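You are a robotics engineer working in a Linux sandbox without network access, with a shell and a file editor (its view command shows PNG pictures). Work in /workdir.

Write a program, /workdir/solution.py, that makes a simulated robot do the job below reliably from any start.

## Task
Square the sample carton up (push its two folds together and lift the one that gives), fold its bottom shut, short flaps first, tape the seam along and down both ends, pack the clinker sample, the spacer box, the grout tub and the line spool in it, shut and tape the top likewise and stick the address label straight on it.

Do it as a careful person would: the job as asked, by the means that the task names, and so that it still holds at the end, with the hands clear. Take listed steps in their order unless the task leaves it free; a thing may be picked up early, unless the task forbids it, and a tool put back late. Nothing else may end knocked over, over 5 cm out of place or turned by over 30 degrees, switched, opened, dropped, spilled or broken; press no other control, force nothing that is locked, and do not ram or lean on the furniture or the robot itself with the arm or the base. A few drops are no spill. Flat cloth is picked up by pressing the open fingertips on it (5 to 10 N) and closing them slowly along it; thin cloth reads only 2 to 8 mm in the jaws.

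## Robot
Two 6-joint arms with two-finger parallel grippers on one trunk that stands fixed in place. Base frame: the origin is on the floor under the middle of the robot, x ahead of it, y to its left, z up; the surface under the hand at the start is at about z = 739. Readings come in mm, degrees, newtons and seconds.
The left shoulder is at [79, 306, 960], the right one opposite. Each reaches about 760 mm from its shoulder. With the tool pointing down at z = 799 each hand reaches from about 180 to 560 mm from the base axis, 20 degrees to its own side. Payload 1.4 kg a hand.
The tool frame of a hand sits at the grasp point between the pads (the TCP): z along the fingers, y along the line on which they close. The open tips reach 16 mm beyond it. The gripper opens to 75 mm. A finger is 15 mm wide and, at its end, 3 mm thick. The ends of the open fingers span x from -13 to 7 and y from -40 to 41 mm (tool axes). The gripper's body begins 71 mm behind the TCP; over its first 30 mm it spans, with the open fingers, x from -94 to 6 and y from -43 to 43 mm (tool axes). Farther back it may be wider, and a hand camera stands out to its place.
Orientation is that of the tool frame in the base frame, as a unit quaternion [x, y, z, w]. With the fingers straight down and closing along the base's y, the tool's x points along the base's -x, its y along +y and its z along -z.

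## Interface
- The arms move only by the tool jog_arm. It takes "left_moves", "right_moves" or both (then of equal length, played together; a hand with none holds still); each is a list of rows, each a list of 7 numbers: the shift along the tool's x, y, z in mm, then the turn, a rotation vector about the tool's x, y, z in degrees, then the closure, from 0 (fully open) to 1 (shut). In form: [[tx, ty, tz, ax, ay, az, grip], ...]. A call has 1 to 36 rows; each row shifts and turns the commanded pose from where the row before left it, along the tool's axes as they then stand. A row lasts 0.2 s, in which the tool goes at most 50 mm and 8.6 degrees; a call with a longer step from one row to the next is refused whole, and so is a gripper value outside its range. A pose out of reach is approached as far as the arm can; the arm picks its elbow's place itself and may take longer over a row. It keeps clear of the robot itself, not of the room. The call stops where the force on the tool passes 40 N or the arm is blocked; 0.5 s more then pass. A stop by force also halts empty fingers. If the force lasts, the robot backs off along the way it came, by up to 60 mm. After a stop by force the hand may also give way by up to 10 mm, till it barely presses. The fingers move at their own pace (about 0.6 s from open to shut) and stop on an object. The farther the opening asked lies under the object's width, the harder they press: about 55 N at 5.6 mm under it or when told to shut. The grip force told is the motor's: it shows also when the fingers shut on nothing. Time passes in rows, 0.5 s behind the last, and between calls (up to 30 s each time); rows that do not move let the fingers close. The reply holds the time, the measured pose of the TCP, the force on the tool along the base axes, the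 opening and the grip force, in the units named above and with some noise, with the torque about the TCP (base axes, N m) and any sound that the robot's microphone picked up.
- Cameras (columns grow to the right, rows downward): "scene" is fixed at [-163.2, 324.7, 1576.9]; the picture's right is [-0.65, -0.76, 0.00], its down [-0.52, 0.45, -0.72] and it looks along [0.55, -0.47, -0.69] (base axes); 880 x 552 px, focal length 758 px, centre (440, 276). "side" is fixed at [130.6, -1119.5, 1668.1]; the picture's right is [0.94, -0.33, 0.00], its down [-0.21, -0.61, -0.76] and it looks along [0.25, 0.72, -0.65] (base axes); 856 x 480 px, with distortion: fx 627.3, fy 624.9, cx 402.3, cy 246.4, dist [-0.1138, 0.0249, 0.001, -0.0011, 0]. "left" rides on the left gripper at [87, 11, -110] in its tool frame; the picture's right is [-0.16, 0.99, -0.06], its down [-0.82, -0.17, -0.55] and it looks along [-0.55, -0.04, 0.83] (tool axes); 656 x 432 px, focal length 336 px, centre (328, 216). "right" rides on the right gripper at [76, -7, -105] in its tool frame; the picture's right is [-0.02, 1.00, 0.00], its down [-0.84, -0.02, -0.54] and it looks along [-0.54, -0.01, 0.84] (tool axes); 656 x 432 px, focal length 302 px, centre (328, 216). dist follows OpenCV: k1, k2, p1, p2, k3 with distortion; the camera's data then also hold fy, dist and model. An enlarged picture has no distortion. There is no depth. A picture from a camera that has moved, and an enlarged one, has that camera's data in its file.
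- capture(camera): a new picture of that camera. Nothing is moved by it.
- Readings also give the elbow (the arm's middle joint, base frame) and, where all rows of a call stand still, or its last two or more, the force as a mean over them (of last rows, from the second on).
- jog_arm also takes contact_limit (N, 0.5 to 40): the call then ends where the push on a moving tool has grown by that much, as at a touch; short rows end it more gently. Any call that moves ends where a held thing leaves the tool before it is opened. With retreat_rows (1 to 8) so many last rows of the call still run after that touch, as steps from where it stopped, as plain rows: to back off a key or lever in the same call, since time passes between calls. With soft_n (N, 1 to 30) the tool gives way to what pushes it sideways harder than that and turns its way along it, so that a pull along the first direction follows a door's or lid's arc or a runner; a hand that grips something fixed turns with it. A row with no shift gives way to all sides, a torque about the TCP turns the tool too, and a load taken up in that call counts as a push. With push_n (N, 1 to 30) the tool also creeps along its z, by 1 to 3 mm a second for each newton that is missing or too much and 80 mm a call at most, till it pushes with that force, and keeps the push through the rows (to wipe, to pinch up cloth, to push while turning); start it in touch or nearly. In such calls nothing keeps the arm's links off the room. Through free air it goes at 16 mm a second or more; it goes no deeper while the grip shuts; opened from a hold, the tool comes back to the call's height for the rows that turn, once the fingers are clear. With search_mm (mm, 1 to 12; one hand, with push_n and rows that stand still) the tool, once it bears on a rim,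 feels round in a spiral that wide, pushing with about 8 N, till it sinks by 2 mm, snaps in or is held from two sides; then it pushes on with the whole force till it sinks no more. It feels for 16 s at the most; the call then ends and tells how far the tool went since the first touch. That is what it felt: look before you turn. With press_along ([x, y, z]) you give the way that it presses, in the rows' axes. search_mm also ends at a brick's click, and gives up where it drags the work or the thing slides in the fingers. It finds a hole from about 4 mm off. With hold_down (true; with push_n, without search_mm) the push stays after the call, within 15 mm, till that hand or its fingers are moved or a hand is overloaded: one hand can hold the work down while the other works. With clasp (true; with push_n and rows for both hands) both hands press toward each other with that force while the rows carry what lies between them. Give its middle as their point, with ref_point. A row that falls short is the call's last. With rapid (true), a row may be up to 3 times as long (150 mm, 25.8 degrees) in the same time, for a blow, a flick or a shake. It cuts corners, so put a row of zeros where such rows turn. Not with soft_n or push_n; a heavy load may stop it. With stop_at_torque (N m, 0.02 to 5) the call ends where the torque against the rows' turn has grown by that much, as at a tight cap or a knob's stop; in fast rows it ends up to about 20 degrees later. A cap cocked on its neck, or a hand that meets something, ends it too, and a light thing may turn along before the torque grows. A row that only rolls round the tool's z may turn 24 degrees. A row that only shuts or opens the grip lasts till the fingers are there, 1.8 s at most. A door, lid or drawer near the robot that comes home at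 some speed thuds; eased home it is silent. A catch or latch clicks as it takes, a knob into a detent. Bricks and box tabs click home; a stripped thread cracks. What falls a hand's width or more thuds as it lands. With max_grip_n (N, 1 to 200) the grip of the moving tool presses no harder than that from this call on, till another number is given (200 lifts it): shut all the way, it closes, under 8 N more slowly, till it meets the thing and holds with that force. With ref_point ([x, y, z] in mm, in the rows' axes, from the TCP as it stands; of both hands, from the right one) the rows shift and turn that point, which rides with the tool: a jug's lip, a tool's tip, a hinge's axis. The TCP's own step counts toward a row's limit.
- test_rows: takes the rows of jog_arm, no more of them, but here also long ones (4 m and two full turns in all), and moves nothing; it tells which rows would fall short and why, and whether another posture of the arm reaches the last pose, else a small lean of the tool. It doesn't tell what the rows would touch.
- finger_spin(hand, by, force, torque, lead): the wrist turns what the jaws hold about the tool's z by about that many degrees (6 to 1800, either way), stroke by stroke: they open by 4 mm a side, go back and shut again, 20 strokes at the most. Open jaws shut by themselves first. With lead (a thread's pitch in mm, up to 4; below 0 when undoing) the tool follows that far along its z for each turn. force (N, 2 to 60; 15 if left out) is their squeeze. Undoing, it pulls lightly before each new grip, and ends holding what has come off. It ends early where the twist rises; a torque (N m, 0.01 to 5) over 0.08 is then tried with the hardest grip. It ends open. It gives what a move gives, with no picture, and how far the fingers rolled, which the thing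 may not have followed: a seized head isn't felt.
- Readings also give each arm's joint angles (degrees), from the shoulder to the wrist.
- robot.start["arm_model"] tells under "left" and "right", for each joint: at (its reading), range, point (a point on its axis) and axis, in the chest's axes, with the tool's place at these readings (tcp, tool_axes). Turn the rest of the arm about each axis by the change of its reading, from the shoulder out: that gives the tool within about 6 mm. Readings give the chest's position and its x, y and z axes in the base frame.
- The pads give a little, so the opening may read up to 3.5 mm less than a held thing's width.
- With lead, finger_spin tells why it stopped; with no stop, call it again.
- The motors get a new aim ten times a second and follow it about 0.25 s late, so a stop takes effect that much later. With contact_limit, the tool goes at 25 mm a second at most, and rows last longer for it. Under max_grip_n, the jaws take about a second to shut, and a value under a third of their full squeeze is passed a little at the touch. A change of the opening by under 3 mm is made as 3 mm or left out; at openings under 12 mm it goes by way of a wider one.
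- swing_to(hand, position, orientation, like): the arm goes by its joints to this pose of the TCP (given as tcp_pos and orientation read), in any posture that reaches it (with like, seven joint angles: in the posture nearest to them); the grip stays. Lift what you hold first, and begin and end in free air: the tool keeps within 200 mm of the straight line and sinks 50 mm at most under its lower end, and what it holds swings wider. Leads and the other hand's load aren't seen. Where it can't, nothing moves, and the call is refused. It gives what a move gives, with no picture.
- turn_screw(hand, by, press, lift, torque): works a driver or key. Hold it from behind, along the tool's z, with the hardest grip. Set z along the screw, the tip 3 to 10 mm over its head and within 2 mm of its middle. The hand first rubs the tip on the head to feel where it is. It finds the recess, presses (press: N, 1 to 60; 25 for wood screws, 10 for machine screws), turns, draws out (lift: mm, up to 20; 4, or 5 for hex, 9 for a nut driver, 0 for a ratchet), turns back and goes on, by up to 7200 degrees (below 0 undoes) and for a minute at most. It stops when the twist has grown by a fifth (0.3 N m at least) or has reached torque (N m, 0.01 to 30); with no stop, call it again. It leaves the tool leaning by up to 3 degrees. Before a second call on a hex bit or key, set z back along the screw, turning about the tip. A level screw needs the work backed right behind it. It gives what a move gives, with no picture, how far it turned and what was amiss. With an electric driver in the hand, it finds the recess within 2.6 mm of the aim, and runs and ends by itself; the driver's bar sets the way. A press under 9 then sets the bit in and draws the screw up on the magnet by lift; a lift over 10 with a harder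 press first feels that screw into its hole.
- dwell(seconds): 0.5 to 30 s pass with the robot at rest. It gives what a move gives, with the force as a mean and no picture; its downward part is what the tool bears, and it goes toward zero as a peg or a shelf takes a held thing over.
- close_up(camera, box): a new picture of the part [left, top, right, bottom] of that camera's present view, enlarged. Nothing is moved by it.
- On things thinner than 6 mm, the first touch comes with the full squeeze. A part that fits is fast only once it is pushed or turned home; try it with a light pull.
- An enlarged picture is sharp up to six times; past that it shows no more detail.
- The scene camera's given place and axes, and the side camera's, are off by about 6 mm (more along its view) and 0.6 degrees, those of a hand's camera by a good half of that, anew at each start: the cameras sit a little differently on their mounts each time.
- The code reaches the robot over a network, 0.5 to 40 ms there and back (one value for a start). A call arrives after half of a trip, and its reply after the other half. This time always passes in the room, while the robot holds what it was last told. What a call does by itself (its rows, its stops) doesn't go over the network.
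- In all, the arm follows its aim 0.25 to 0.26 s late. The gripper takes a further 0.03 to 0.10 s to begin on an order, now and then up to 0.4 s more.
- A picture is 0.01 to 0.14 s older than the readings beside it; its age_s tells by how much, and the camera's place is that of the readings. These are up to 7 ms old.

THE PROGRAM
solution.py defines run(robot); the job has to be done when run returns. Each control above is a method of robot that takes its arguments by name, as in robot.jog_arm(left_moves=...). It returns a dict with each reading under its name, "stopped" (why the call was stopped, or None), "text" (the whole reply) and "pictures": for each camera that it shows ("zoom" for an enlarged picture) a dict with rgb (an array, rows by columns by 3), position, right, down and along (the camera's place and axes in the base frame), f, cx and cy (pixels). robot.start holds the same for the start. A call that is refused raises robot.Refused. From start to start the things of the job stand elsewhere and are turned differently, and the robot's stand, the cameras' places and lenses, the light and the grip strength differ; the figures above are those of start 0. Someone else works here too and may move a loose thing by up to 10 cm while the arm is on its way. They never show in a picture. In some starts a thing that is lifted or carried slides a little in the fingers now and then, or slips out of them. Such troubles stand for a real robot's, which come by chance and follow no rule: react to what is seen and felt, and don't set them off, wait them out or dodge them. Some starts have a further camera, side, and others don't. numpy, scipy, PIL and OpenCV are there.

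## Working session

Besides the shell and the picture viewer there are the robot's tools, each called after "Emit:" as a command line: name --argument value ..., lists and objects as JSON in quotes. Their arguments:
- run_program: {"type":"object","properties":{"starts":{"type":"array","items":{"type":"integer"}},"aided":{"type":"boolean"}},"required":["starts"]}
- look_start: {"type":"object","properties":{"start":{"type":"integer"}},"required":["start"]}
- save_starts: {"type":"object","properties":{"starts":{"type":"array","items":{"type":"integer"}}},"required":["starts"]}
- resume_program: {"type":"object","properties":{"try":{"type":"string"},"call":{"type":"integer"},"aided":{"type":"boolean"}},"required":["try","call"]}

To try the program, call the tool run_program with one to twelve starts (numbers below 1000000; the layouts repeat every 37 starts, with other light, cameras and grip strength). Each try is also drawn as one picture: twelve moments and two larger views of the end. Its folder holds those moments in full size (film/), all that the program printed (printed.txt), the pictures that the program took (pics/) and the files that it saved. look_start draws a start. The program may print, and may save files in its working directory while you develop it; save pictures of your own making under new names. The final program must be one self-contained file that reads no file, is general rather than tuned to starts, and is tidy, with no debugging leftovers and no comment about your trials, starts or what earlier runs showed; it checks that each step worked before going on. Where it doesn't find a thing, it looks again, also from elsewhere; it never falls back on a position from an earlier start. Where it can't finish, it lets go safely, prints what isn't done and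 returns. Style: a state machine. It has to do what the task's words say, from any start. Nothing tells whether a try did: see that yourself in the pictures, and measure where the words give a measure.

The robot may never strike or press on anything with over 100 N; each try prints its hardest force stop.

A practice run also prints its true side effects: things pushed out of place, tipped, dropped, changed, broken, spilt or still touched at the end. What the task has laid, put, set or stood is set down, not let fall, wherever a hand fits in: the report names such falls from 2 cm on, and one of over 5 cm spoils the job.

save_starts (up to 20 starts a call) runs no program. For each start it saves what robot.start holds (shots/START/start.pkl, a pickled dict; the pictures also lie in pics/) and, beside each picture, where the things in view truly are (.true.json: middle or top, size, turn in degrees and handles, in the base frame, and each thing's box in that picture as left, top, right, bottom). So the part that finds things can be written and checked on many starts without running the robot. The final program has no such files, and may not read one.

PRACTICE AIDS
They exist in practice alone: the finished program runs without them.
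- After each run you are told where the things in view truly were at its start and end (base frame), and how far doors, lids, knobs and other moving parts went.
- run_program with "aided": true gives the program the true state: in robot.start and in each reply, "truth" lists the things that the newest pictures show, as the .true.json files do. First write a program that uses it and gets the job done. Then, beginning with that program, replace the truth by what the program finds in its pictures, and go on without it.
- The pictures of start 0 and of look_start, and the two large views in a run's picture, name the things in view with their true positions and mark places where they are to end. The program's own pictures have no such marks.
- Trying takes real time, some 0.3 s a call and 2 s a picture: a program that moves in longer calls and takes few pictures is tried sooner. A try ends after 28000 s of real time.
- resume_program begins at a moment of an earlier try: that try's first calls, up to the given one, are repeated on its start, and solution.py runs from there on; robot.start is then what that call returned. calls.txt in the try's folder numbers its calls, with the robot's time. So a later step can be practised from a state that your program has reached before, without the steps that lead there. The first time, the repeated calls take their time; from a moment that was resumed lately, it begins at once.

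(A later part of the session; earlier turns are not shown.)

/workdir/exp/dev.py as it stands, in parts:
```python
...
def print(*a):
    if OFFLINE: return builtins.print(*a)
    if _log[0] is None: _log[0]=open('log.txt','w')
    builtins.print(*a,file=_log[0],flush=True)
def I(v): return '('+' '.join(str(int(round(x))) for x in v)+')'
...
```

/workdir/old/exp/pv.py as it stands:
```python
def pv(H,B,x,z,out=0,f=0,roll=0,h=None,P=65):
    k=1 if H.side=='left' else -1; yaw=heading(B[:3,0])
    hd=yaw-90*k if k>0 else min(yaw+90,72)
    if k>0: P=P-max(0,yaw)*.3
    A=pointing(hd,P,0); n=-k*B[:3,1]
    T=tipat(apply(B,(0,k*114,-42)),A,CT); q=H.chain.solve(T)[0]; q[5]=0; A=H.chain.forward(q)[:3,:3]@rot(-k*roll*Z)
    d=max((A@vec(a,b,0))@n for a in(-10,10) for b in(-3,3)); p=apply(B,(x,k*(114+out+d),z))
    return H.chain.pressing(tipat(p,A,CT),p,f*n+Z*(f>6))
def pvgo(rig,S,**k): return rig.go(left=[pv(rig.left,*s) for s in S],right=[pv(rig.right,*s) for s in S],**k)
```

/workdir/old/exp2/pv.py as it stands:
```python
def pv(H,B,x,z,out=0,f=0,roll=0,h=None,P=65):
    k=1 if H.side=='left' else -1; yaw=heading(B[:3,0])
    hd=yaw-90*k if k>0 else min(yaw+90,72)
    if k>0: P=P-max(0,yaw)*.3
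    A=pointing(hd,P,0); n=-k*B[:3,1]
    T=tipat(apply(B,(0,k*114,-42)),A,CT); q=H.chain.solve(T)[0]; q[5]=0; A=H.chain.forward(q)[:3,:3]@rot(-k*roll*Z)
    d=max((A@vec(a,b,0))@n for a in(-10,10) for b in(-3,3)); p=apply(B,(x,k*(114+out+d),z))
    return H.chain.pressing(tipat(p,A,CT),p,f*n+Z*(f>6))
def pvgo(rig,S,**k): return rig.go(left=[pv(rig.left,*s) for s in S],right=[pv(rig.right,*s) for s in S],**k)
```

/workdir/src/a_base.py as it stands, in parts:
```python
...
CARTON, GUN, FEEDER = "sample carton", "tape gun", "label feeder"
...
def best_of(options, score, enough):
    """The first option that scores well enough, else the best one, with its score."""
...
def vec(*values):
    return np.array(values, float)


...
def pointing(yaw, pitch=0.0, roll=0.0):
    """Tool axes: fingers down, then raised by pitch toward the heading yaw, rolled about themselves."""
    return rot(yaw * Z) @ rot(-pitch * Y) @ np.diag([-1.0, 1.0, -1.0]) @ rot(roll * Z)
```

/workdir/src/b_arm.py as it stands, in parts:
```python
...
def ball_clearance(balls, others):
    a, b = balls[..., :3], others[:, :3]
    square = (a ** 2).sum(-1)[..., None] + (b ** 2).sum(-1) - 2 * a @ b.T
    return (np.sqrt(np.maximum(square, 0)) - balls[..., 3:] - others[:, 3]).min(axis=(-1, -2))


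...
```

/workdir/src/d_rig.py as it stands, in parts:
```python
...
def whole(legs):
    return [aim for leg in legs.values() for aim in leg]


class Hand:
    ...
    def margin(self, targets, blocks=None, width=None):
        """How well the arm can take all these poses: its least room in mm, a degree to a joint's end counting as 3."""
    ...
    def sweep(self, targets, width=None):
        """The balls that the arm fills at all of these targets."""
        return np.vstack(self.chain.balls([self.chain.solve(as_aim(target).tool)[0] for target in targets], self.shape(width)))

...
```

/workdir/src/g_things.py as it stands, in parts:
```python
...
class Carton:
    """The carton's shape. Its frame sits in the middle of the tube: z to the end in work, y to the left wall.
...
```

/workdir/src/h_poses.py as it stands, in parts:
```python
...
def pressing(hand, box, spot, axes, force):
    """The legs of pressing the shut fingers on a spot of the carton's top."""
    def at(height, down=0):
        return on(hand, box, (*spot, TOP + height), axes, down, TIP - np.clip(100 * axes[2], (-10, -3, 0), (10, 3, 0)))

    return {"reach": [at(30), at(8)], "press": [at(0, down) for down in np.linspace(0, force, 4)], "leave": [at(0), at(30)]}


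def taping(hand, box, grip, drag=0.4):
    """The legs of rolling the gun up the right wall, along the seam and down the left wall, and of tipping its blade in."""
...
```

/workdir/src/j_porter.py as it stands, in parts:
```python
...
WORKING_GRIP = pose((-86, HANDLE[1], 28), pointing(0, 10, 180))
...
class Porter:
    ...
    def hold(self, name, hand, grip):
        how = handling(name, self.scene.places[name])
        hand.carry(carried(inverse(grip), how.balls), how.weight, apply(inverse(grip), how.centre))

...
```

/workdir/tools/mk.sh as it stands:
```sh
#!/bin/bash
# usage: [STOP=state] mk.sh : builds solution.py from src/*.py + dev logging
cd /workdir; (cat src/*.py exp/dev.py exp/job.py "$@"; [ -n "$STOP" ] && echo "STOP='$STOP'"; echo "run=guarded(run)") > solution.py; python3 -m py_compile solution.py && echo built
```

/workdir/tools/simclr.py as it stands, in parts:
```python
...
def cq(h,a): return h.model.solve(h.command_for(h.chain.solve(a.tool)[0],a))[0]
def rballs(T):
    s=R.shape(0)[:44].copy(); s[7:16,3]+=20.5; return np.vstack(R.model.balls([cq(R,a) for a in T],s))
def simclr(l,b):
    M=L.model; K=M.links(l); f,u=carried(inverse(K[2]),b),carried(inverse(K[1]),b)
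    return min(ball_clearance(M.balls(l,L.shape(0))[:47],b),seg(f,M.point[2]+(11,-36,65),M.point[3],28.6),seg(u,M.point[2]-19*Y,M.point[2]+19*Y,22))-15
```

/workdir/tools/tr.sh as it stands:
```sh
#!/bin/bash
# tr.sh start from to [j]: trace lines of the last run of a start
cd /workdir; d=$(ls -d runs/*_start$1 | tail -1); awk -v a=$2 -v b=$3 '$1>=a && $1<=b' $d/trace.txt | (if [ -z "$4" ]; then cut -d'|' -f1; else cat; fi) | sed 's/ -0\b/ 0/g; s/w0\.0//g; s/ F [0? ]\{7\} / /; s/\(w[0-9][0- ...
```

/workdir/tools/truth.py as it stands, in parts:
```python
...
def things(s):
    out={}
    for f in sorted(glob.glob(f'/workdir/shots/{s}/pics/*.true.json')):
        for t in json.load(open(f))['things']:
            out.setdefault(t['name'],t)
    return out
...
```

Emit:
run_program --starts '[13,14,23]' --aided true

```text
start 13: the program ran to its end; ended at 889 s after 711 calls; force stops 0; side effects: sample carton left top is still touched; parcel clinker is still touched; picture: runs/083_start13/film.png
truly, at the start (base frame, mm): sample carton middle [433.0, -211.0, 735.0], turned -91.0 degrees; clinker sample middle [396.0, 40.0, 746.0], turned 93.0 degrees; sample carton inside top [388.0, -210.0, 817.0], turned -91.0 degrees; spacer box middle [555.0, 14.0, 752.0], turned 4.0 degrees; grout tub middle [470.0, 186.0, 751.0], turned -150.0 degrees; line spool middle [346.0, 216.0, 753.0], turned -103.0 degrees; address label middle [588.0, 133.0, 809.0], turned -103.0 degrees; sample carton left bottom flap middle [346.0, -179.0, 742.0], turned to 0.0 degrees (shut 90.0, open 0.0); sample carton front bottom flap middle [341.0, -209.0, 735.0], turned to 0.0 degrees (shut 90.0, open 0.0); sample carton left wall middle [433.0, -181.0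, 742.0], turned to 2.0 degrees (shut 90.0, open 0.0); sample carton back bottom flap middle [338.0, -369.0, 745.0], turned to 0.0 degrees (shut 90.0, open 0.0); sample carton back wall middle [429.0, -371.0, 745.0], turned to 178.0 degrees (shut 90.0, open 0.0); sample carton right bottom flap middle [341.0, -399.0, 738.0], turned to -0.0 degrees (shut 90.0, open 0.0); sample carton left top flap middle [521.0, -183.0, 742.0], turned to 0.0 degrees (shut 90.0, open 0.0); sample carton right wall middle [428.0, -402.0, 738.0], turned to 2.0 degrees (shut 90.0, open 0.0); sample carton front top flap middle [524.0, -213.0, 735.0], turned to 0.0 degrees (shut 90.0, open 0.0)
truly, at the end (base frame, mm): sample carton middle [540.0, -173.0, 786.0], turned -58.0 degrees; clinker sample middle [424.0, -184.0, 793.0], turned -58.0 degrees; sample carton inside top [470.0, -217.0, 741.0], turned -58.0 degrees; spacer box middle [555.0, 14.0, 752.0], turned 4.0 degrees; grout tub middle [498.0, -280.0, 759.0], turned 151.0 degrees; line spool middle [463.0, -132.0, 760.0], turned -12.0 degrees; address label middle [588.0, 133.0, 809.0], turned -103.0 degrees; sample carton left wall middle [410.0, -120.0, 786.0], turned to 91.4 degrees (shut 90.0, open 0.0); sample carton left bottom flap middle [430.0, -155.0, 739.0], turned to 89.9 degrees (shut 90.0, open 0.0); sample carton back wall middle [399.0, -257.0, 786.0], turned to 88.6 degrees (shut 90.0, open 0.0); sample carton back bottom flap middle [433.0, -235.0, 736.0], turned to 90.2 degrees (shut 90.0, open 0.0); sample carton left top flap middle [406.0, -115.0, 873.0], turned to -8.6 degrees (shut 90.0, open 0.0); sample carton back top flap middle [399.0, -256.0, 877.0], turned to 0.9 degrees (shut 90.0, open 0.0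); sample carton front bottom flap middle [505.0, -195.0, 736.0], turned to 90.2 degrees (shut 90.0, open 0.0); sample carton front top flap middle [539.0, -173.0, 877.0], turned to 1.1 degrees (shut 90.0, open 0.0); sample carton right bottom flap middle [508.0, -275.0, 739.0], turned to 89.9 degrees (shut 90.0, open 0.0)
truly, parts that move: sample carton left bottom flap turns from 90 (shut) to 0 (open) degrees: 0 at the start, 0 to 125.9 on the way, 89.9 at the end; sample carton front bottom flap turns from 90 (shut) to 0 (open) degrees: 0 at the start, -3.3 to 90.3 on the way, 90.2 at the end; sample carton left wall turns from 90 (shut) to 0 (open) degrees: 2 at the start, 2 to 135 on the way, 91.4 at the end; sample carton back bottom flap turns from 90 (shut) to 0 (open) degrees: 0 at the start, -8 to 90.3 on the way, 90.2 at the end; sample carton back wall turns from 90 (shut) to 0 (open) degrees: 178 at the start, 45 to 178 on the way, 88.6 at the end; sample carton right bottom flap turns from 90 (shut) to 0 (open) degrees: -0 at the start, -0.4 to 127 on the way, 89.9 at the end; sample carton left top flap turns from 90 (shut) to 0 (open) degrees: 0 at the start, -8.6 to 0 on the way, -8.6 at the end; sample carton right wall turns from 90 (shut) to 0 (open) degrees: 2 at the start, 2 to 135 on the way, 91.4 at the end

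start 14: the program ran to its end; ended at 866 s after 752 calls; force stops 0; side effects: sample carton left top is still touched; parcel clinker is still touched; picture: runs/083_start14/film.png
truly, at the start (base frame, mm): sample carton middle [432.0, -266.0, 742.0], turned -80.0 degrees; clinker sample middle [327.0, -41.0, 753.0], turned 177.0 degrees; sample carton inside top [388.0, -274.0, 823.0], turned -80.0 degrees; spacer box middle [397.0, 111.0, 756.0], turned -123.0 degrees; grout tub middle [464.0, 24.0, 758.0], turned 41.0 degrees; line spool middle [493.0, 159.0, 757.0], turned -103.0 degrees; address label middle [575.0, 39.0, 815.0], turned -86.0 degrees; sample carton left bottom flap middle [340.0, -252.0, 748.0], turned to 0.0 degrees (shut 90.0, open 0.0); sample carton front bottom flap middle [342.0, -282.0, 742.0], turned to 0.0 degrees (shut 90.0, open 0.0); sample carton left wall middle [426.0, -236.0, 748.0], turned to 2.0 degrees (shut 90.0, open 0.0); sample carton left top flap middle [512.0, -220.0, 748.0], turned to 0.0 degrees (shut 90.0, open 0.0); sample carton front top flap middle [521.0, -249.0, 742.0], turned to 0.0 degrees (shut 90.0, open 0.0); sample carton back bottom flap middle [371.0, -440.0, 751.0], turned to 0.0 degrees (shut 90.0, open 0.0); sample carton back wall middle [461.0, -423.0, 751.0], turned to 178.0 degrees (shut 90.0, open 0.0); crayon pack middle [510.0, 259.0, 752.0], turned 5.0 degrees; sample carton back top flap middle [550.0, -406.0, 751.0], turned to 0.0 degrees (shut 90.0, open 0.0)
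truly, at the end (base frame, mm): sample carton middle [489.0, -231.0, 792.0], turned -63.0 degrees; clinker sample middle [374.0, -232.0, 799.0], turned 119.0 degrees; sample carton inside top [416.0, -268.0, 748.0], turned -63.0 degrees; spacer box middle [397.0, 111.0, 756.0], turned -123.0 degrees; grout tub middle [442.0, -339.0, 765.0], turned -7.0 degrees; line spool middle [419.0, -189.0, 764.0], turned -31.0 degrees; address label middle [575.0, 39.0, 815.0], turned -86.0 degrees; sample carton left wall middle [366.0, -170.0, 792.0], turned to 88.0 degrees (shut 90.0, open 0.0); sample carton left bottom flap middle [386.0, -206.0, 745.0], turned to 89.9 degrees (shut 90.0, open 0.0); sample carton back wall middle [345.0, -309.0, 792.0], turned to 92.0 degrees (shut 90.0, open 0.0); sample carton back bottom flap middle [381.0, -291.0, 742.0], turned to 90.2 degrees (shut 90.0, open 0.0); sample carton left top flap middle [364.0, -165.0, 879.0], turned to -8.2 degrees (shut 90.0, open 0.0); sample carton front bottom flap middle [452.0, -249.0, 742.0], turned to 90.1 degrees (shut 90.0, open 0.0); sample carton back top flap middle [344.0, -310.0, 884.0], turned to -1.4 degrees (shut 90.0, open 0.0); sample carton front top flap middle [489.0, -231.0, 884.0], turned to -0.8 degrees (shut 90.0, open 0.0); sample carton right bottom flap middle [448.0, -334.0, 745.0], turned to 89.9 degrees (shut 90.0, open 0.0)
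truly, parts that move: sample carton left bottom flap turns from 90 (shut) to 0 (open) degrees: 0 at the start, -2 to 124.9 on the way, 89.9 at the end; sample carton front bottom flap turns from 90 (shut) to 0 (open) degrees: 0 at the start, -2.8 to 90.3 on the way, 90.1 at the end; sample carton left wall turns from 90 (shut) to 0 (open) degrees: 2 at the start, 2 to 135 on the way, 88 at the end; sample carton left top flap turns from 90 (shut) to 0 (open) degrees: 0 at the start, -8.2 to 0 on the way, -8.2 at the end; sample carton front top flap turns from 90 (shut) to 0 (open) degrees: 0 at the start, -4.8 to 2.5 on the way, -0.8 at the end; sample carton back bottom flap turns from 90 (shut) to 0 (open) degrees: 0 at the start, -7.5 to 90.3 on the way, 90.2 at the end; sample carton back wall turns from 90 (shut) to 0 (open) degrees: 178 at the start, 45 to 178 on the way, 92 at the end; sample carton back top flap turns from 90 (shut) to 0 (open) degrees: 0 at the start, -1.5 to 1.4 on the way, -1.4 at the end

start 23: the program ran to its end; ended at 621 s after 525 calls; force stops 0; side effects: none; picture: runs/083_start23/film.png
truly, at the start (base frame, mm): sample carton middle [434.0, -96.0, 751.0], turned -84.0 degrees; clinker sample middle [366.0, 97.0, 761.0], turned 67.0 degrees; sample carton inside top [390.0, -100.0, 832.0], turned -84.0 degrees; spacer box middle [455.0, 182.0, 767.0], turned -148.0 degrees; grout tub middle [386.0, 288.0, 767.0], turned 45.0 degrees; line spool middle [625.0, 12.0, 767.0], turned -45.0 degrees; address label middle [585.0, 139.0, 824.0], turned -85.0 degrees; sample carton left bottom flap middle [344.0, -75.0, 757.0], turned to 0.0 degrees (shut 90.0, open 0.0); sample carton front bottom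 flap middle [343.0, -105.0, 751.0], turned to 0.0 degrees (shut 90.0, open 0.0); sample carton left wall middle [431.0, -66.0, 757.0], turned to 2.0 degrees (shut 90.0, open 0.0); sample carton back bottom flap middle [359.0, -264.0, 760.0], turned to 0.0 degrees (shut 90.0, open 0.0); sample carton left top flap middle [518.0, -58.0, 757.0], turned to 0.0 degrees (shut 90.0, open 0.0); sample carton back wall middle [450.0, -255.0, 760.0], turned to 178.0 degrees (shut 90.0, open 0.0); sample carton front top flap middle [525.0, -87.0, 751.0], turned to 0.0 degrees (shut 90.0, open 0.0); sample carton right bottom flap middle [366.0, -294.0, 753.0], turned to -0.0 degrees (shut 90.0, open 0.0); sample carton right wall middle [453.0, -285.0, 753.0], turned to 2.0 degrees (shut 90.0, open 0.0)
truly, at the end (base frame, mm): sample carton middle [426.0, -246.0, 880.0], turned -59.0 degrees; clinker sample middle [366.0, 97.0, 761.0], turned 67.0 degrees; sample carton inside top [496.0, -204.0, 925.0], turned -59.0 degrees; spacer box middle [455.0, 182.0, 767.0], turned -148.0 degrees; grout tub middle [386.0, 288.0, 767.0], turned 45.0 degrees; line spool middle [625.0, 12.0, 767.0], turned -45.0 degrees; address label middle [585.0, 139.0, 824.0], turned -85.0 degrees; sample carton front bottom flap middle [461.0, -225.0, 931.0], turned to 90.2 degrees (shut 90.0, open 0.0); sample carton right bottom flap middle [531.0, -264.0, 927.0], turned to 90.0 degrees (shut 90.0, open 0.0); sample carton left bottom flap middle [459.0, -141.0, 927.0], turned to 90.0 degrees (shut 90.0, open 0.0); sample carton back bottom flap middle [530.0, -180.0, 931.0], turned to 90.3 degrees (shut 90.0, open 0.0); sample carton right wall middle [553.0, -298.0, 880.0], turned to 91.2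 degrees (shut 90.0, open 0.0); sample carton front top flap middle [427.0, -246.0, 789.0], turned to 1.9 degrees (shut 90.0, open 0.0); sample carton left wall middle [437.0, -107.0, 880.0], turned to 91.2 degrees (shut 90.0, open 0.0); red tape gun middle [420.0, -525.0, 778.0], turned 72.0 degrees; sample carton back wall middle [564.0, -159.0, 880.0], turned to 88.8 degrees (shut 90.0, open 0.0)
truly, parts that move: sample carton left bottom flap turns from 90 (shut) to 0 (open) degrees: 0 at the start, -0.6 to 126 on the way, 90 at the end; sample carton front bottom flap turns from 90 (shut) to 0 (open) degrees: 0 at the start, -3.3 to 90.3 on the way, 90.2 at the end; sample carton left wall turns from 90 (shut) to 0 (open) degrees: 2 at the start, 2 to 135 on the way, 91.2 at the end; sample carton back bottom flap turns from 90 (shut) to 0 (open) degrees: 0 at the start, -3.5 to 90.3 on the way, 90.3 at the end; sample carton left top flap turns from 90 (shut) to 0 (open) degrees: 0 at the start, 0 to 1.3 on the way, 1.2 at the end; sample carton back wall turns from 90 (shut) to 0 (open) degrees: 178 at the start, 45 to 178 on the way, 88.8 at the end; sample carton front top flap turns from 90 (shut) to 0 (open) degrees: 0 at the start, 0 to 2.7 on the way, 1.9 at the end; sample carton right bottom flap turns from 90 (shut) to 0 (open) degrees: -0 at the start, -0.6 to 125.8 on the way, 90 at the end
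```

```bash
cd /workdir && cat runs/083_start13/log.txt | cut -c1-170; for s in 14 23; do echo == $s; sed -n '/TAPE/,$p' runs/083_start$s/log.txt | cut -c1-170; done
```

```text
1 SURVEY
  gauge (-1 -5 0) -0.6 resid 1.3 W (470, -225, 32) ['scene', 'side']
121 CLEAR
121 DRAW
  138 drawn (3 4 -3)(0 1 2) d(-1 15 11)(-8 0 0) W2 F 0 -0 -0 0 L(3 160 99)f(6 -3 0)w0.0 R(9 -68 -5)f(8 -2 -3)w0.0 
  147 find sample carton (429 -202 -10) q0.53 err (0 0 0)
  goal (425 -200 -10)
147 CLEAR
147 SQUARE
  194 span -2.4 d(49 23 1)(0 0 0) W41 F 0 -0 ? 0 L(-53 170 -1)f(3 7 2)w0.0 R(55 -170 -6)f(3 -8 -1)w0.0 
  205 over d(-24 55 1)(0 0 0) W135 F ? -0 0 0 R(62 -56 -4)f(11 -3 2)w0.0 
  217 track (429 -199 -10) W88 (0 0 0 0) q0.50 | true d(-1 0 0)(0 0 0) W88 F 0 -0 0 0
217 STAND
  232 light d(-1 -2 0)(0 0 0) W87 F 0 -0 0 -8 R(86 38 93)f(1 0 0)w7.6 
  252 track (471 -217 33) W82 (1 0 0 2) q0.54 | true d(-1 0 1)(0 0 0) W82 F 0 -0 0 1
252 READY_GUN
  263 find tape gun (490 -549 -19) q0.57 err (3 1 -1)
  286 find tape gun (433 -549 21) q0.50 err (4 3 0)
286 READY_GUN
286 FOLD_SHORT
  309 pressed d(-15 -1 1)(0 0 3) W88 F 0 127 -0 -2 R(-26 -39 14)f(1 0 3)w34.0 
  321 track (467 -233 37) W88 (0 71 0 0) q0.53 | true d(-1 0 1)(0 0 0) W88 F 0 71 -0 -1
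321 FOLD_SHORT
  344 pressed d(4 1 1)(0 0 -5) W87 F 126 71 -2 -1 R(-28 45 18)f(1 0 4)w34.2 
  356 track (469 -225 32) W88 (72 72 0 -1) q0.51 | true d(-1 0 1)(0 0 0) W88 F 70 71 -2 -1
356 FOLD_SHORT
356 FOLD_LONG
  367 iron d(0 0 1)(0 0 0) W88 F 106 100 -1 -1 L(84 75 102)f(0 2 0)w2.6 R(-7 63 36)f(0 0 4)w0.0 
  376 back d(-1 1 1)(0 0 0) W88 F 88 89 -1 76 L(31 75 62)f(-1 -2 5)w2.6 R(30 -68 66)f(-3 3 2)w0.0 
  397 front d(0 2 1)(0 0 0) W88 F 90 90 76 90 L(-29 74 61)f(1 -3 5)w2.4 R(28 -68 51)f(-1 0 11)w0.0 
  404 both d(0 2 1)(0 0 0) W88 F 89 90 76 86 L(-29 74 61)f(-1 -2 4)w2.4 R(-2 -68 72)f(1 -2 8)w45.2 
  409 out d(1 7 1)(0 0 0) W91 F 89 89 77 67 L(-14 130 77)f(0 -1 -1)w23.6 R(-1 -73 71)f(1 0 6)w45.4 
  412 shut d(0 7 1)(0 0 0) W91 F 90 90 90 79 L(-13 130 77)f(0 -1 -1)w23.6 R(-1 -75 55)f(2 -2 20)w45.2 
412 HOLD_SHUT
  416 track (466 -219 32) W92 (90 90 90 90) q0.47 | true d(-2 0 1)(0 0 0) W91 F 90 90 90 79
  435 track (466 -219 32) W92 (90 90 90 91) q0.49 | true d(-1 0 1)(0 0 0) W91 F 90 90 90 90
435 TAPE
  440 find tape gun (431 -552 21) q0.64 err (3 1 -1)
  458 track (466 -218 32) W92 (90 90 90 91) q0.48 | true d(-1 -1 1)(0 0 0) W91 F 90 90 90 90
  slip tape gun (-2 0 2 0 -1 0) q0.52 true centre (-34 -10 32)(-128 -27 33)
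  468 stick d(-1 -1 1)(0 0 0) W91 F 90 90 90 90 L(1 61 50)f(0 2 21)w48.4 roller(3 -122 0) lean -30 f(1 -7 -4) 
  493 edge lag -5 d(-1 0 1)(0 0 0) W91 F 90 90 90 90 L(70 89 51)f(0 1 16)w0.0 roller(1 130 59) lean 58 f(0 0 -4) rrrrrrrrrrr
  496 end lag 2  L(70 89 51)f(0 2 15)w0.0 roller(-2 121 3) lean 56 f(0 1 -4) r
  499 cut  L(70 89 51)f(-1 1 16)w0.0 roller(-1 120 -3) lean 49 f(1 3 -4) 
  502 cut  L(70 89 51)f(-1 0 16)w0.0 roller(-3 120 -11) lean 42 f(2 4 -5) 
  505 cut  L(70 89 51)f(0 0 15)w0.0 roller(1 121 -9) lean 39 f(1 4 -3) snap
  537 track (466 -219 32) W92 (90 90 90 91) q0.47 | true d(-1 0 1)(0 0 0) W91 F 90 90 90 90
  tape 9990000000000 9665665542000 (True, True)
537 TIP_OVER
  548 clasp d(0 0 1)(0 0 0) W91 F 90 90 90 90 L(-81 77 44)f(-1 4 1)w75.0 R(-82 -78 40)f(0 -6 -1)w74.8 
  551 roll d(8 -1 -48)(0 90 0) W91 F 90 90 90 90 L(-91 76 27)f(-1 3 1)w75.0 R(-81 -78 22)f(-1 -6 1)w74.8 
  554 leave d(7 -1 -48)(0 90 0) W91 F 90 90 90 90 L(-126 106 20)f(1 1 0)w74.8 R(-112 -105 -11)f(0 0 0)w74.4 
  564 track (475 -222 32) W92 (-1 3 2 2) q0.44 | true d(-1 4 -2)(0 0 0) W91 F -1 0 1 1
564 STAND
  579 light d(-1 5 -4)(1 0 0) W91 F -1 0 1 -10 R(88 -7 94)f(1 0 0)w6.2 
  599 track (465 -217 31) W92 (0 -1 2 2) q0.49 | true d(1 -3 -2)(0 0 0) W91 F -1 0 1 1
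599 PACK
  608 find grout tub (471 180 0) q0.51 err (0 0 0)
  put grout tub m6 (-11 -73 -30) yaw 29
  639 track (466 -219 31) W92 (0 -1 2 2) q0.45 | true d(0 -1 -2)(0 0 1) W91 F -1 0 1 1
639 PACK
  648 find line spool (348 213 0) q0.65 err (0 1 0)
  put line spool m4 (37 73 -28) yaw 47
  681 track (466 -220 30) W92 (0 -1 2 2) q0.42 | true d(0 0 -2)(0 0 1) W91 F -1 0 1 1
681 PACK
  690 find clinker sample (396 36 93) q0.65 err (0 0 1)
  at pack>bring>put
something is in the way of the clinker sample
== 14
423 TAPE
  434 find tape gun (497 -641 17) q0.69 err (1 2 -1)
  462 track (419 -267 25) W88 (90 90 89 89) q0.43 | true d(0 1 1)(0 0 0) W88 F 90 90 90 90
  slip tape gun (-4 0 4 0 0 0) q0.51 true centre (-34 -9 33)(-128 -27 33)
  476 stick d(0 1 1)(0 0 0) W88 F 90 90 90 90 L(0 61 50)f(0 2 20)w48.6 roller(0 -121 2) lean -31 f(0 -5 -4) r
  501 edge lag -8  L(68 89 51)f(-1 2 17)w0.0 roller(1 132 60) lean 57 f(-1 -1 -5) rrrrrrrrrrr
  504 end lag 2  L(68 89 51)f(-1 1 15)w0.0 roller(-5 120 3) lean 56 f(0 2 -3) r
  507 cut  L(68 89 51)f(0 0 15)w0.0 roller(-3 120 -3) lean 49 f(1 4 -4) 
  510 cut  L(68 89 51)f(0 1 15)w0.0 roller(-3 120 -8) lean 42 f(1 4 -4) snap
  548 track (417 -266 26) W88 (90 90 89 89) q0.50 | true d(1 -1 1)(0 0 0) W88 F 90 90 90 90
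  tape 9990001110000 9999999999100 (True, True)
548 TIP_OVER
  563 clasp d(2 -3 2)(-1 0 0) W88 F 90 90 90 90 L(-79 81 49)f(0 4 1)w74.9 R(-84 -76 41)f(0 -7 -1)w74.9 
  566 roll d(11 -4 -46)(-1 90 2) W88 F 90 90 90 90 L(-84 81 22)f(-1 2 1)w74.9 R(-87 -73 19)f(-3 -6 1)w74.9 
  569 leave d(10 -4 -47)(-2 90 1) W88 F 90 90 90 90 L(-116 108 1)f(1 -1 1)w74.5 R(-110 -101 -17)f(1 1 0)w74.9 
  579 track (423 -259 27) W88 (2 -1 1 1) q0.47 | true d(-1 -6 -1)(0 0 0) W88 F -0 0 1 1
579 STAND
  596 light d(0 -3 -5)(1 0 0) W88 F -0 0 1 -5 R(78 -31 101)f(0 0 0)w22.0 
  616 track (426 -272 27) W88 (1 -1 1 1) q0.49 | true d(-1 -2 -2)(0 0 -1) W88 F -0 0 1 1
616 PACK
  629 find grout tub (473 26 0) q0.45 err (0 1 0)
  put grout tub m7 (-10 -74 -30) yaw 56
  666 track (427 -271 26) W88 (1 -1 1 1) q0.50 | true d(-1 -3 -2)(0 0 0) W88 F -0 0 1 1
666 PACK
  677 find line spool (503 160 0) q0.50 err (0 0 0)
  put line spool m-1 (37 74 -30) yaw 32
  716 track (423 -265 26) W88 (1 -1 1 1) q0.51 | true d(-1 -3 -2)(0 0 0) W88 F -2 0 -1 -1
716 PACK
  723 find clinker sample (337 -40 -3) q0.67 err (1 0 0)
  at pack>bring>put
something is in the way of the clinker sample
== 23
417 TAPE
  424 find tape gun (405 -495 70) q0.67 err (-2 1 -1)
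  446 track (478 -201 31) W92 (90 90 91 91) q0.48 | true d(0 0 1)(0 0 1) W91 F 90 90 90 90
  slip tape gun (-2 0 4 0 0 0) q0.48 true centre (-34 -8 32)(-127 -27 33)
  458 stick d(0 0 1)(0 0 1) W91 F 90 90 90 90 L(2 57 46)f(1 0 19)w48.6 roller(-1 -122 2) lean -31 f(0 -5 -4) r
  483 edge lag -1 d(1 0 1)(0 0 1) W91 F 90 90 90 90 L(71 87 48)f(1 1 16)w0.0 roller(-1 126 57) lean 59 f(-2 -1 -4) rrrrrrrrrrr
  486 end lag 3  L(71 87 48)f(0 -1 15)w0.0 roller(-2 121 5) lean 56 f(-1 2 -4) r
  489 cut  L(71 87 48)f(1 -1 16)w0.0 roller(-2 121 -4) lean 49 f(1 3 -4) 
  492 cut  L(71 87 48)f(0 0 15)w0.0 roller(-1 120 -10) lean 42 f(1 2 -4) snap
  526 track (480 -200 31) W92 (90 90 91 91) q0.43 | true d(-1 0 1)(0 0 0) W91 F 90 90 90 90
  tape 9990000000000 9888887531000 (True, False)
  at tape
the tape does not lie along the seam and down both ends
```

```bash
cd /workdir && cat tools/pv.py; ls runs/083_start23/; tools/tr.sh 23 478 500 | cut -c1-200
```

```text
# pv.py START [index=-1] [size]: views of a saved track without overlay -> tmp/m.jpg
import sys,glob; sys.path[:0]=['/workdir']
from solution import *
r=sorted(glob.glob('runs/*_start'+sys.argv[1]) if '_' not in sys.argv[1] else ['runs/'+sys.argv[1]])[-1]; d=load(sorted(glob.glob(r+'/p*.pkl'))[int((sys.argv+[-1])[2])]); s=int((sys.argv+[400]*2)[3])
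sheet([overlay(v,d['carton'].blocks(),s,1.05,[Block(v.frame,(9,9,9))]) for v in d['views'] if len(sys.argv)<5 or v.camera in sys.argv[4:]],'tmp/m.jpg',len(sys.argv[4:]) or len(d['views']))
calls.txt
f03.pkl
film
film.png
log.txt
p01.pkl
p01_track.png
p02.pkl
p02_track.png
p04.pkl
p04_track.png
p05.pkl
p05_track.png
p06.pkl
p06_track.png
p07.pkl
p07_track.png
p08.pkl
p08_track.png
p09_slip.png
p10.pkl
p10_track.png
pics
printed.txt
solution.py
trace.txt
479 <genexpr><tape R(22 251 192)e(1 1 -1)f(0 -1 0)w21 d(1 0 1)(0 0 1) W91 F 90 90 90 90 rr 
481 <genexpr><tape_end R(22 275 184)e(1 0 -8)f(-2 -1 -4)w21 d(1 0 1)(0 0 1) W91 F 90 90 90 90  
484 <genexpr><tape_end R(22 264 138)e(1 -2 0)f(-1 2 -4)w21 d(1 0 1)(0 0 1) W91 F 90 90 90 90 r 
487 <genexpr><tape_end R(22 248 146)e(1 -2 0)f(1 3 -4)w21 d(1 0 1)(0 0 1) W91 F 90 90 90 90  
490 <genexpr><tape_end R(23 228 154)e(1 -2 1)f(1 2 -4)w21 d(1 0 1)(0 0 1) W91 F 90 90 90 90 snap 
493 <genexpr><tape R(24 -90 314)e(3 1 4)f(-1 1 -5)w21 d(1 0 1)(0 0 1) W91 F 90 90 90 90  
495 <genexpr><leave L(71 89 86)e(1 0 -4)f(0 1 0) d(1 0 1)(0 0 1) W91 F 90 90 90 90  
497 <genexpr><travel L(125 627 60)e(3 -1 -3)f(2 -1 1) d(1 0 1)(0 0 1) W91 F 90 90 90 90  
499 <genexpr><travel R(-243 -296 -33)e(1 3 3)f(0 -1 -4)w21 d(1 0 1)(0 0 0) W91 F ? 90 90 90  
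```

```bash
cd /workdir && python3 tools/pv.py 23 -1 520 left right
```

```text
(no output)
```

View /workdir/tmp/m.jpg

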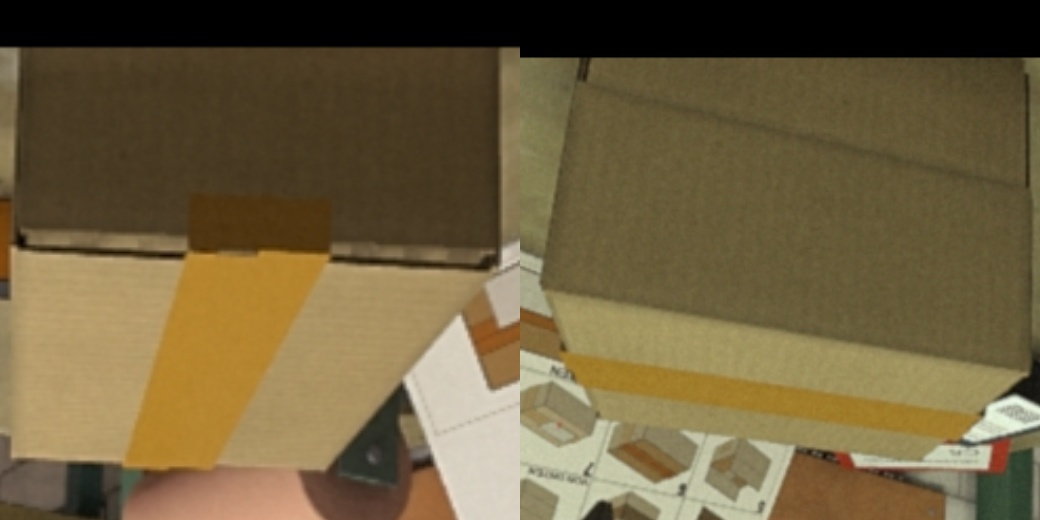

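```bash
cd /workdir && for d in runs/074_* runs/075_start13 runs/081_* runs/082_*; do echo == $d; grep -E ' (edge|end|cut|tape) |snap' $d/log.txt | sed 's/L([^)]*)f([^)]*)w[0-9.]*//; s/d([^)]*)([^)]*) W[0-9]* F [0-9 ?]*//' | cut -c1-120 | head -42; done; cat exp/cut.py | head -40; grep -n -A22 '^def taping' runs/074_start13/solution.py | tail -12
```

```text
== runs/074_start13
  255 find tape gun (490 -550 -19) q0.54 err (4 0 -1)
  282 find tape gun (430 -550 21) q0.17 err (0 0 0)
  287 find tape gun (431 -551 21) q0.63 err (2 3 -1)
  448 find tape gun (429 -552 20) q0.66 err (1 2 -1)
  slip tape gun (-3 0 3 0 0 0) q0.50 true centre (-34 -9 33)(-127 -26 33)
  509 edge lag 2 0.2   roller(-6 123 57) lean 59 f(0 -1 -5) rip, rip, rip, rip, riprip, rip
  512 end lag 1 0.1   roller(-5 121 -22) lean 60 f(0 3 -3) rip
  515 cut   roller(-1 121 -13) lean 42 f(0 5 -3) 
  518 cut   roller(4 123 -6) lean 35 f(-1 4 -3) snap
  TROUBLE the tape does not hold the flaps
== runs/074_start23
  221 find tape gun (526 -494 71) q0.32 err (0 0 0)
  226 find tape gun (528 -493 72) q0.63 err (2 3 0)
  233 find tape gun (528 -493 72) q0.31 err (0 0 0)
  238 find tape gun (528 -493 71) q0.63 err (2 4 -1)
  249 find tape gun (528 -493 71) q0.32 err (0 0 0)
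  254 find tape gun (527 -493 71) q0.62 err (1 3 -1)
  261 find tape gun (527 -493 71) q0.30 err (0 0 0)
  266 find tape gun (528 -493 71) q0.63 err (2 3 0)
  TROUBLE the tape gun does not stay in its place
== runs/075_start13
  247 find tape gun (489 -549 -19) q0.57 err (3 1 0)
  280 find tape gun (430 -550 21) q0.49 err (4 5 0)
  439 find tape gun (427 -551 20) q0.61 err (1 3 0)
  slip tape gun (-1 1 2 0 0 0) q0.53 true centre (-35 -8 32)(-128 -27 33)
  508 edge lag -4 -0.5 roller(-2 130 57) lean 58 f(-1 -1 -5) riprip, rip, rip, riprip, rip
  511 end lag 1 0.1   roller(-6 120 -22) lean 60 f(0 2 -4) rip
  514 cut   roller(-5 122 -21) lean 42 f(1 5 -3) 
  517 cut   roller(-2 126 -14) lean 35 f(0 5 -4) 
  520 cut   roller(-1 126 -8) lean 34 f(0 5 -2) 
  523 cut   roller(0 125 -3) lean 32 f(0 4 -3) snap
  1056 find tape gun (431 -552 20) q0.62 err (1 3 -1)
  slip tape gun (-2 1 3 0 0 0) q0.52 true centre (-34 -9 32)(-128 -27 32)
  1125 edge lag -9 -0.9   roller(5 136 57) lean 57 f(0 -1 -5) rip, rip, rip, rip, riprip
  1128 end lag -1 -0.1   roller(-2 121 -20) lean 60 f(0 3 -3) rip, snap, rip
  1164 trouble snap
== runs/081_start23
  219 find tape gun (526 -494 71) q0.62 err (0 2 -1)
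  250 find tape gun (399 -490 75) q0.57 err (-127 6 3)
  403 find tape gun (399 -493 75) q0.67 err (-3 1 0)
  slip tape gun (-2 1 4 0 0 0) q0.51 true centre (-35 -9 34)(-128 -26 34)
  467 edge lag -3 -0.3 roller(-2 127 59) lean 59 f(0 -1 -5) rip, rip, rip, rip, riprip, rip
  470 end lag 0 0.0   roller(-5 119 -23) lean 60 f(0 3 -4) rip
  473 cut roller(-4 121 -22) lean 42 f(0 5 -3) 
  476 cut   roller(0 125 -12) lean 35 f(0 5 -3) 
  479 cut roller(0 124 -7) lean 34 f(0 5 -2) 
  482 cut   roller(0 123 -2) lean 32 f(0 4 -3) 
  485 cut   roller(-1 123 1) lean 30 f(0 3 -4) snap
A 124,66,59r 130,54,58 128,49,58 128,47,58r 128,44,58 128,34,58r 128,23,58 127,12,58r 128,1,58 128,-10,58 127,-22,58 114
B 135,59,58r 134,42,58 133,33,58 133,21,58 134,11,58 133,0,58 134,-12,58 134,-22,58 113,-21,61 114,-14,43 120,-7,36 118,
C 134,59,58r 139,48,58 139,36,58 117,41,60 113,41,60r 113,23,61 113,12,60r 113,1,61 113,-10,61 113,-22,61 114,-14,43 119
l52 124,56,58r . r . r . . . . 115,-22,54 . . . . 120,13,29snap
l46 124,58,58r . r r r . . . . 115,-19,48 . . . . 120,12,30snap
l41 124,58,58r . r . 114,17,43rsnap
l36 123,55,59r . r . 115,18,38rsnap
ramp 127,62,58r . r r . 117,-2,44snap
air 125,62,58r . r r . . . . . 145,-14,28 . . . . . 123,19,27snap
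== runs/082_start13

def extra(job,box,grip):
    R=job.right; rig=job.rig
    if not OFFLINE: fresh(job); rig.see('scene'); B=true_carton(job)[0]
    else: B=box
    def at(y,z,lean,fy=0,fz=0,x=0):
        gun=box@pose(vec(x,y,z),rot(-lean*X)@axes_zx(-X,-Z))@pose(-ROLLER)
        return R.pushing(gun@shifted(grip,-29*Z),apply(gun,ROLLER),box[:3,:3]@vec(0,-fy,-fz))
    def st():
        G=inverse(B)@R.tool@inverse(shifted(grip,-29*Z)); p=apply(G,ROLLER); return '%.0f,%.0f,%.0f'%(p[1],p[2],atan2(-G[1,0],-G[2,0]))
    def trial(name,L,pts,over=10):
        R.move(at(70,100,L),step=15); R.settle(); R.move(at(70,66.5,L),at(70,66.5,L,0,5),step=8,hold=2); rig.heard=''; LAST['t']=0
        R.move(at(100,66.5,L,0,5),at(END+over,66.5,L,0,1.5),step=7,hold=1); out=[name,st()+rig.heard.replace('rip','r').replace(', ','')]; snaps=0; last=''
        for p in pts+[(126,z,l,4) for z,l in ((-20,40),(-16,34),(-12,32),(-7,30),(0,28),(8,26))]:
            if last=='snap' and (p not in pts or name.islower()): break
            rig.heard=''; R.move(at(*p),step=7,turn=3); h=rig.heard.split(', ')
            if h[-1]: last=h[-1]
            if p is pts[-1] or 'snap' in h or name.isupper(): out.append(st()+rig.heard.replace('rip','r').replace(', ',''))
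            else: out[-1]+=' r' if h[-1] else ' .'
        print(*out)
        R.move(at(160,float(st().split(',')[1]),48),at(160,150,48),step=15)
        if not OFFLINE: IM.extend(overlay(v,[Block(B@pose((0,114,10)),(100,2,100))],200,1.2,[Block(v.frame,(9,9,9))]) for v in rig.close_ups(apply(B,(0,114,10)),110)[:1])
    IM=[]; down=lambda y,L,f,z0=45,z1=-23:[(y,z,L,f) for z in range(z0,z1,-11)]
    trial('A',59,[(126,50,59,0),(126,48,59,2),(126,48,59,4)]+down(126,59,4))
    trial('B',59,down(134,59,0)+[(126,-22,59,4)],20)
    trial('C',59,[(140,50,59),(140,38,59),(126,38,59,1),(126,38,59,4)]+down(126,59,4,22),20)
    for L in (52,46,41,36): trial('l%d'%L,59,[(126,48,59,1),(126,48,59,4),(126,20,59,4),(126,18,L,4)]+[(126,z,L,4) for z in range(11,-23,-8)])
    trial('ramp',59,[(126,48,59,1),(126,48,59,4),(126,5,59,4)]+[(126,z,l,4) for z,l in((0,48),(-4,42),(-8,38),(-12,34),(-16,32),(-20,30),(-24,28))])
    trial('air',59,[(126,48,59,1),(126,48,59,4),(126,20,59,4),(126,20,59,0)]+[(y,z,l,0) for y,z,l in((134,0,50),(134,-10,44),(134,-14,38),(134,-17,34),(134,-20,30))])
    if IM: sheet(IM,'cut.png',9)
    raise Halt
1171-            "along": [at(60, TOP, 0, 40, 6), at(100, TOP, 0, 59, 5)],
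1172-            "edge": [at(END + 11, TOP, 0, 59, 1.5)],
1173-            "end": [at(END, 45, 90, 59, 1), at(END, 30, 90, 59, 4), at(END, -22, 90, 59, 4)],
1174-            "cut": [at(END, z, 90, lean, 4, (42 - lean) / 2) for z, lean in ((-20, 40), (-16, 34), (-12, 32), (-7, 30), (0, 28), (8, 26))],
1175-            "leave": [at(END, -8, 90, 40, off=30), at(END, 110, 90, 30, off=30), at(-60, TOP, 0, 0, off=50)]}
1176-
1177-
1178-def peeling(hand, place, pitch, roll):
1179-    """The legs of taking the label by its free end and peeling it off the feeder."""
1180-    def at(x, z):
1181-        return on(hand, placed(*place, 75), (x, 0, z), pointing(0, pitch, roll))
1182-grep: runs/082_start13/log.txt: No such file or directory
```

```bash
cd /workdir && cat src/g_things.py
```

```text
# ---------------------------------------------------------------- the things

def placed(x, y, yaw, z=0.0):
    return pose((x, y, z), rot(yaw * Z))


def cuboid(colour, x, y, yaw, length, width, height):
    return [Block(placed(x, y, yaw, height / 2), (length, width, height), colour)]


def drum(colour, core, share, x, y, yaw, diameter, height):
    """A cylinder whose top shows a smaller circle."""
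    return [Block(placed(x, y, yaw, height / 2), (diameter, height), colour),
            Block(placed(x, y, yaw, height - 1), (share * diameter, 2), core)]


HANDLE, ROLLER = vec(-128, -28, 0), vec(106, -59, 0)


def tape_gun(x, y, yaw):
    """The gun on its side, by the middle of its roll; x points from the handle toward the head."""
    frame = placed(x, y, yaw, 29)
    return [Block(frame, (108, 48), "orange"), Block(frame, (75, 50), "red"),
            Block(frame @ pose(HANDLE), (120, 19, 30), "red"), Block(frame @ pose(ROLLER), (24, 52), "dark")]


def gun_balls():
    """The gun as balls in its own frame."""
    return np.vstack([[(27 * cos(a), 27 * sin(a), 0, 29) for a in range(0, 360, 45)],
                      string_of_balls(HANDLE - 48 * X, HANDLE + 48 * X, 14, 5),
                      string_of_balls(ROLLER - 16 * Z, ROLLER + 16 * Z, 12, 3), [(72, -36, 0, 22)]])


def feeder(x, y, yaw):
    """The label feeder, by the middle of its label; x points from the label's free end into the feeder."""
    return [Block(placed(x, y, yaw, 75), (115, 77, 1), "white"),
            Block(placed(x, y, yaw, 37) @ pose(30 * X), (109, 118, 74), "dark")]


def bench_edge(x, y, yaw):
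    return [Block(placed(x, y, yaw), (1, 900, 1))]


LEFT, RIGHT, FRONT, BACK = range(4)


class Carton:
    """The carton's shape. Its frame sits in the middle of the tube: z to the end in work, y to the left wall.

    Flaps are listed left, right, front, back; 0 degrees is in line with the wall and 90 is shut.
    """

    def __init__(self, x, y, yaw, lying, sealed, corner=90.0, flaps=(0, 0, 0, 0)):
        self.place, self.lying, self.sealed, self.corner, self.flaps = vec(x, y, yaw), lying, sealed, corner, vec(*flaps)
        self.across = vec(sin(corner), -cos(corner), 0)
        if lying:
            self.frame = placed(x, y, yaw, 4) @ pose(axes=rot(-90 * Y)) @ pose(80 * self.across)
        else:
            self.frame = placed(x, y, yaw, 54.5 if sealed else 130.5)

    def moved(self, place):
        return Carton(*place, self.lying, self.sealed, self.corner, self.flaps)

    def wall(self, k):
        """The frame in the middle of a wall: x outward, z as the carton's."""
        side = vec(-self.across[1], self.across[0], 0)
        middle, outward = ((110 * Y, side), (-110 * Y, -side), (-80 * self.across, -X), (80 * self.across, X))[k]
        return self.frame @ pose(middle + 2 * outward, axes_zx(Z, outward))

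    def flap(self, k, angle, end=1):
        length, hinge = (154, 46.5) if k < 2 else (214, 50.5)
        return Block(self.wall(k) @ pose((-2, 0, end * hinge), rot(-end * angle * Y)) @ pose((2, 0, end * 40)), (4, length, 80))

    def blocks(self):
        """The flaps in work, the walls, and the other flaps unless it stands on them shut."""
        return ([self.flap(k, angle) for k, angle in enumerate(self.flaps)]
                + [Block(self.wall(k), (4, 160, 93) if k < 2 else (4, 220, 101)) for k in range(4)]
                + [self.flap(k, 90 * self.sealed, -1) for k in range(4) if self.lying or not self.sealed])


def flat_carton(x, y, yaw):
    return Carton(x, y, yaw, True, False, 2).blocks()


Kind = collections.namedtuple("Kind", "shape sizes yaws")
HALF_TURN = range(0, 180, 10)
KINDS = {
    "sample carton": Kind(flat_carton, (), range(-60, 61, 2)),
    "label feeder": Kind(feeder, (), range(-48, 49, 6)),
    "tape gun": Kind(tape_gun, (), range(-120, 121, 3)),
    "spare roll": Kind(functools.partial(drum, "orange", None, 0.74), (103, 49), [0]),
    "crayon pack": Kind(functools.partial(cuboid, "yellow"), (151, 60, 22), HALF_TURN),
    "grout tub": Kind(functools.partial(drum, "blue", "blue", 0.82), (54, 38), [0]),
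    "line spool": Kind(functools.partial(drum, None, "orange", 0.8), (52, 37), [0]),
    "spacer box": Kind(functools.partial(cuboid, "green"), (80, 48, 35), HALF_TURN),
    "clinker sample": Kind(functools.partial(cuboid, "brick"), (115, 52, 25), HALF_TURN),
}
```

```bash
cd /workdir && cat tools/kin.py tools/simclr.py | cut -c1-220; cat > tmp/h.py <<'E'
exec(open('tools/kin.py').read()); exec(open('tools/simclr.py').read())
B=rig.things['bench']; job.scene.places[GUN]=vec(0,0,0)
job.porter.hold(GUN,R,WORKING_GRIP)
for W in ((470,-225,30),(445,-250,27),(485,-200,32)):
  for s in (False,True):
    b=Carton(*W,False,s).frame; g=taping(R,b,WORKING_GRIP,.4); T=[a for k in list(g)[3:] for a in g[k]]; C=rballs(T); S=R.sweep(T); o=[]
    for x,y in ((64,95),(64,70),(56,80),(56,60),(48,85),(48,60),(64,40)):
        def sc(a):
            l=pressing(L,b,(x,y),pointing(*a),16); m=L.margin(whole(l),B,0)
            return m if m<0 else min(m,ball_clearance(L.sweep(l['press'],0),S),simclr(cq(L,l['press'][-1]),C))
        a,m=best_of(itertools.product((-110,-122,-135,-150),(68,58),(-70,-90,-120)),sc,99); o.append('%d,%d:%d%s'%(x,y,m,I(a)))
    print(W,s,*o)
E
python3 tmp/h.py
```

```text
import sys; sys.path[:0]=['/workdir/tools','/workdir']
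from mock import *
from solution import *
OUT=[]; exec(open('/workdir/tools/dry_extra.py').read().split('def choose')[0])
r=Rb(2); job=Job(r); rig=job.rig; L,R=rig.hands
for h in rig.hands: h.chain.base=about(h.chain.foot-739*Z,-1*Y)@pose(-BENCH_HEIGHT*Z)
job.scene.edge=placed(250,-200,0); job.scene.note_bench()
def mw(h,T,w,*but):
    T=whole(T) if isinstance(T,dict) else T; B=rig.obstacles('backdrop',*but); m=h.margin(T,B,w); return '%d %s'%(m,why(m,h,T,B,w))
def seg(b,p,q,r):
    t=np.clip((b[:,:3]-p)@(q-p)/((q-p)@(q-p)),0,1); return (np.linalg.norm(b[:,:3]-p-t[:,None]*(q-p),axis=1)-b[:,3]-r).min()
def cq(h,a): return h.model.solve(h.command_for(h.chain.solve(a.tool)[0],a))[0]
def rballs(T):
    s=R.shape(0)[:44].copy(); s[7:16,3]+=20.5; return np.vstack(R.model.balls([cq(R,a) for a in T],s))
def simclr(l,b):
    M=L.model; K=M.links(l); f,u=carried(inverse(K[2]),b),carried(inverse(K[1]),b)
    return min(ball_clearance(M.balls(l,L.shape(0))[:47],b),seg(f,M.point[2]+(11,-36,65),M.point[3],28.6),seg(u,M.point[2]-19*Y,M.point[2]+19*Y,22))-15
(470, -225, 30) False 64,95:23(-122 68 -70) 64,70:12(-122 68 -70) 56,80:14(-122 68 -70) 56,60:6(-122 68 -70) 48,85:12(-122 68 -70) 48,60:2(-122 68 -70) 64,40:4(-122 68 -90)
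(470, -225, 30) True 64,95:34(-122 68 -70) 64,70:22(-122 68 -70) 56,80:22(-122 68 -70) 56,60:14(-122 68 -70) 48,85:18(-122 68 -70) 48,60:7(-122 68 -70) 64,40:4(-122 68 -70)
(445, -250, 27) False 64,95:22(-122 68 -70) 64,70:13(-122 68 -70) 56,80:13(-122 68 -70) 56,60:7(-122 68 -70) 48,85:12(-122 68 -70) 48,60:3(-122 68 -70) 64,40:3(-122 68 -90)
(445, -250, 27) True 64,95:34(-122 68 -70) 64,70:21(-122 68 -70) 56,80:22(-122 68 -70) 56,60:13(-122 68 -70) 48,85:18(-122 68 -70) 48,60:7(-122 68 -70) 64,40:4(-122 68 -70)
(485, -200, 32) False 64,95:22(-135 68 -120) 64,70:10(-122 68 -70) 56,80:15(-135 68 -120) 56,60:3(-122 68 -70) 48,85:11(-122 68 -70) 48,60:0(-122 68 -70) 64,40:4(-122 68 -90)
(485, -200, 32) True 64,95:34(-122 68 -70) 64,70:22(-122 68 -70) 56,80:22(-122 68 -70) 56,60:13(-122 68 -70) 48,85:18(-122 68 -70) 48,60:7(-122 68 -70) 64,40:5(-122 68 -70)
```

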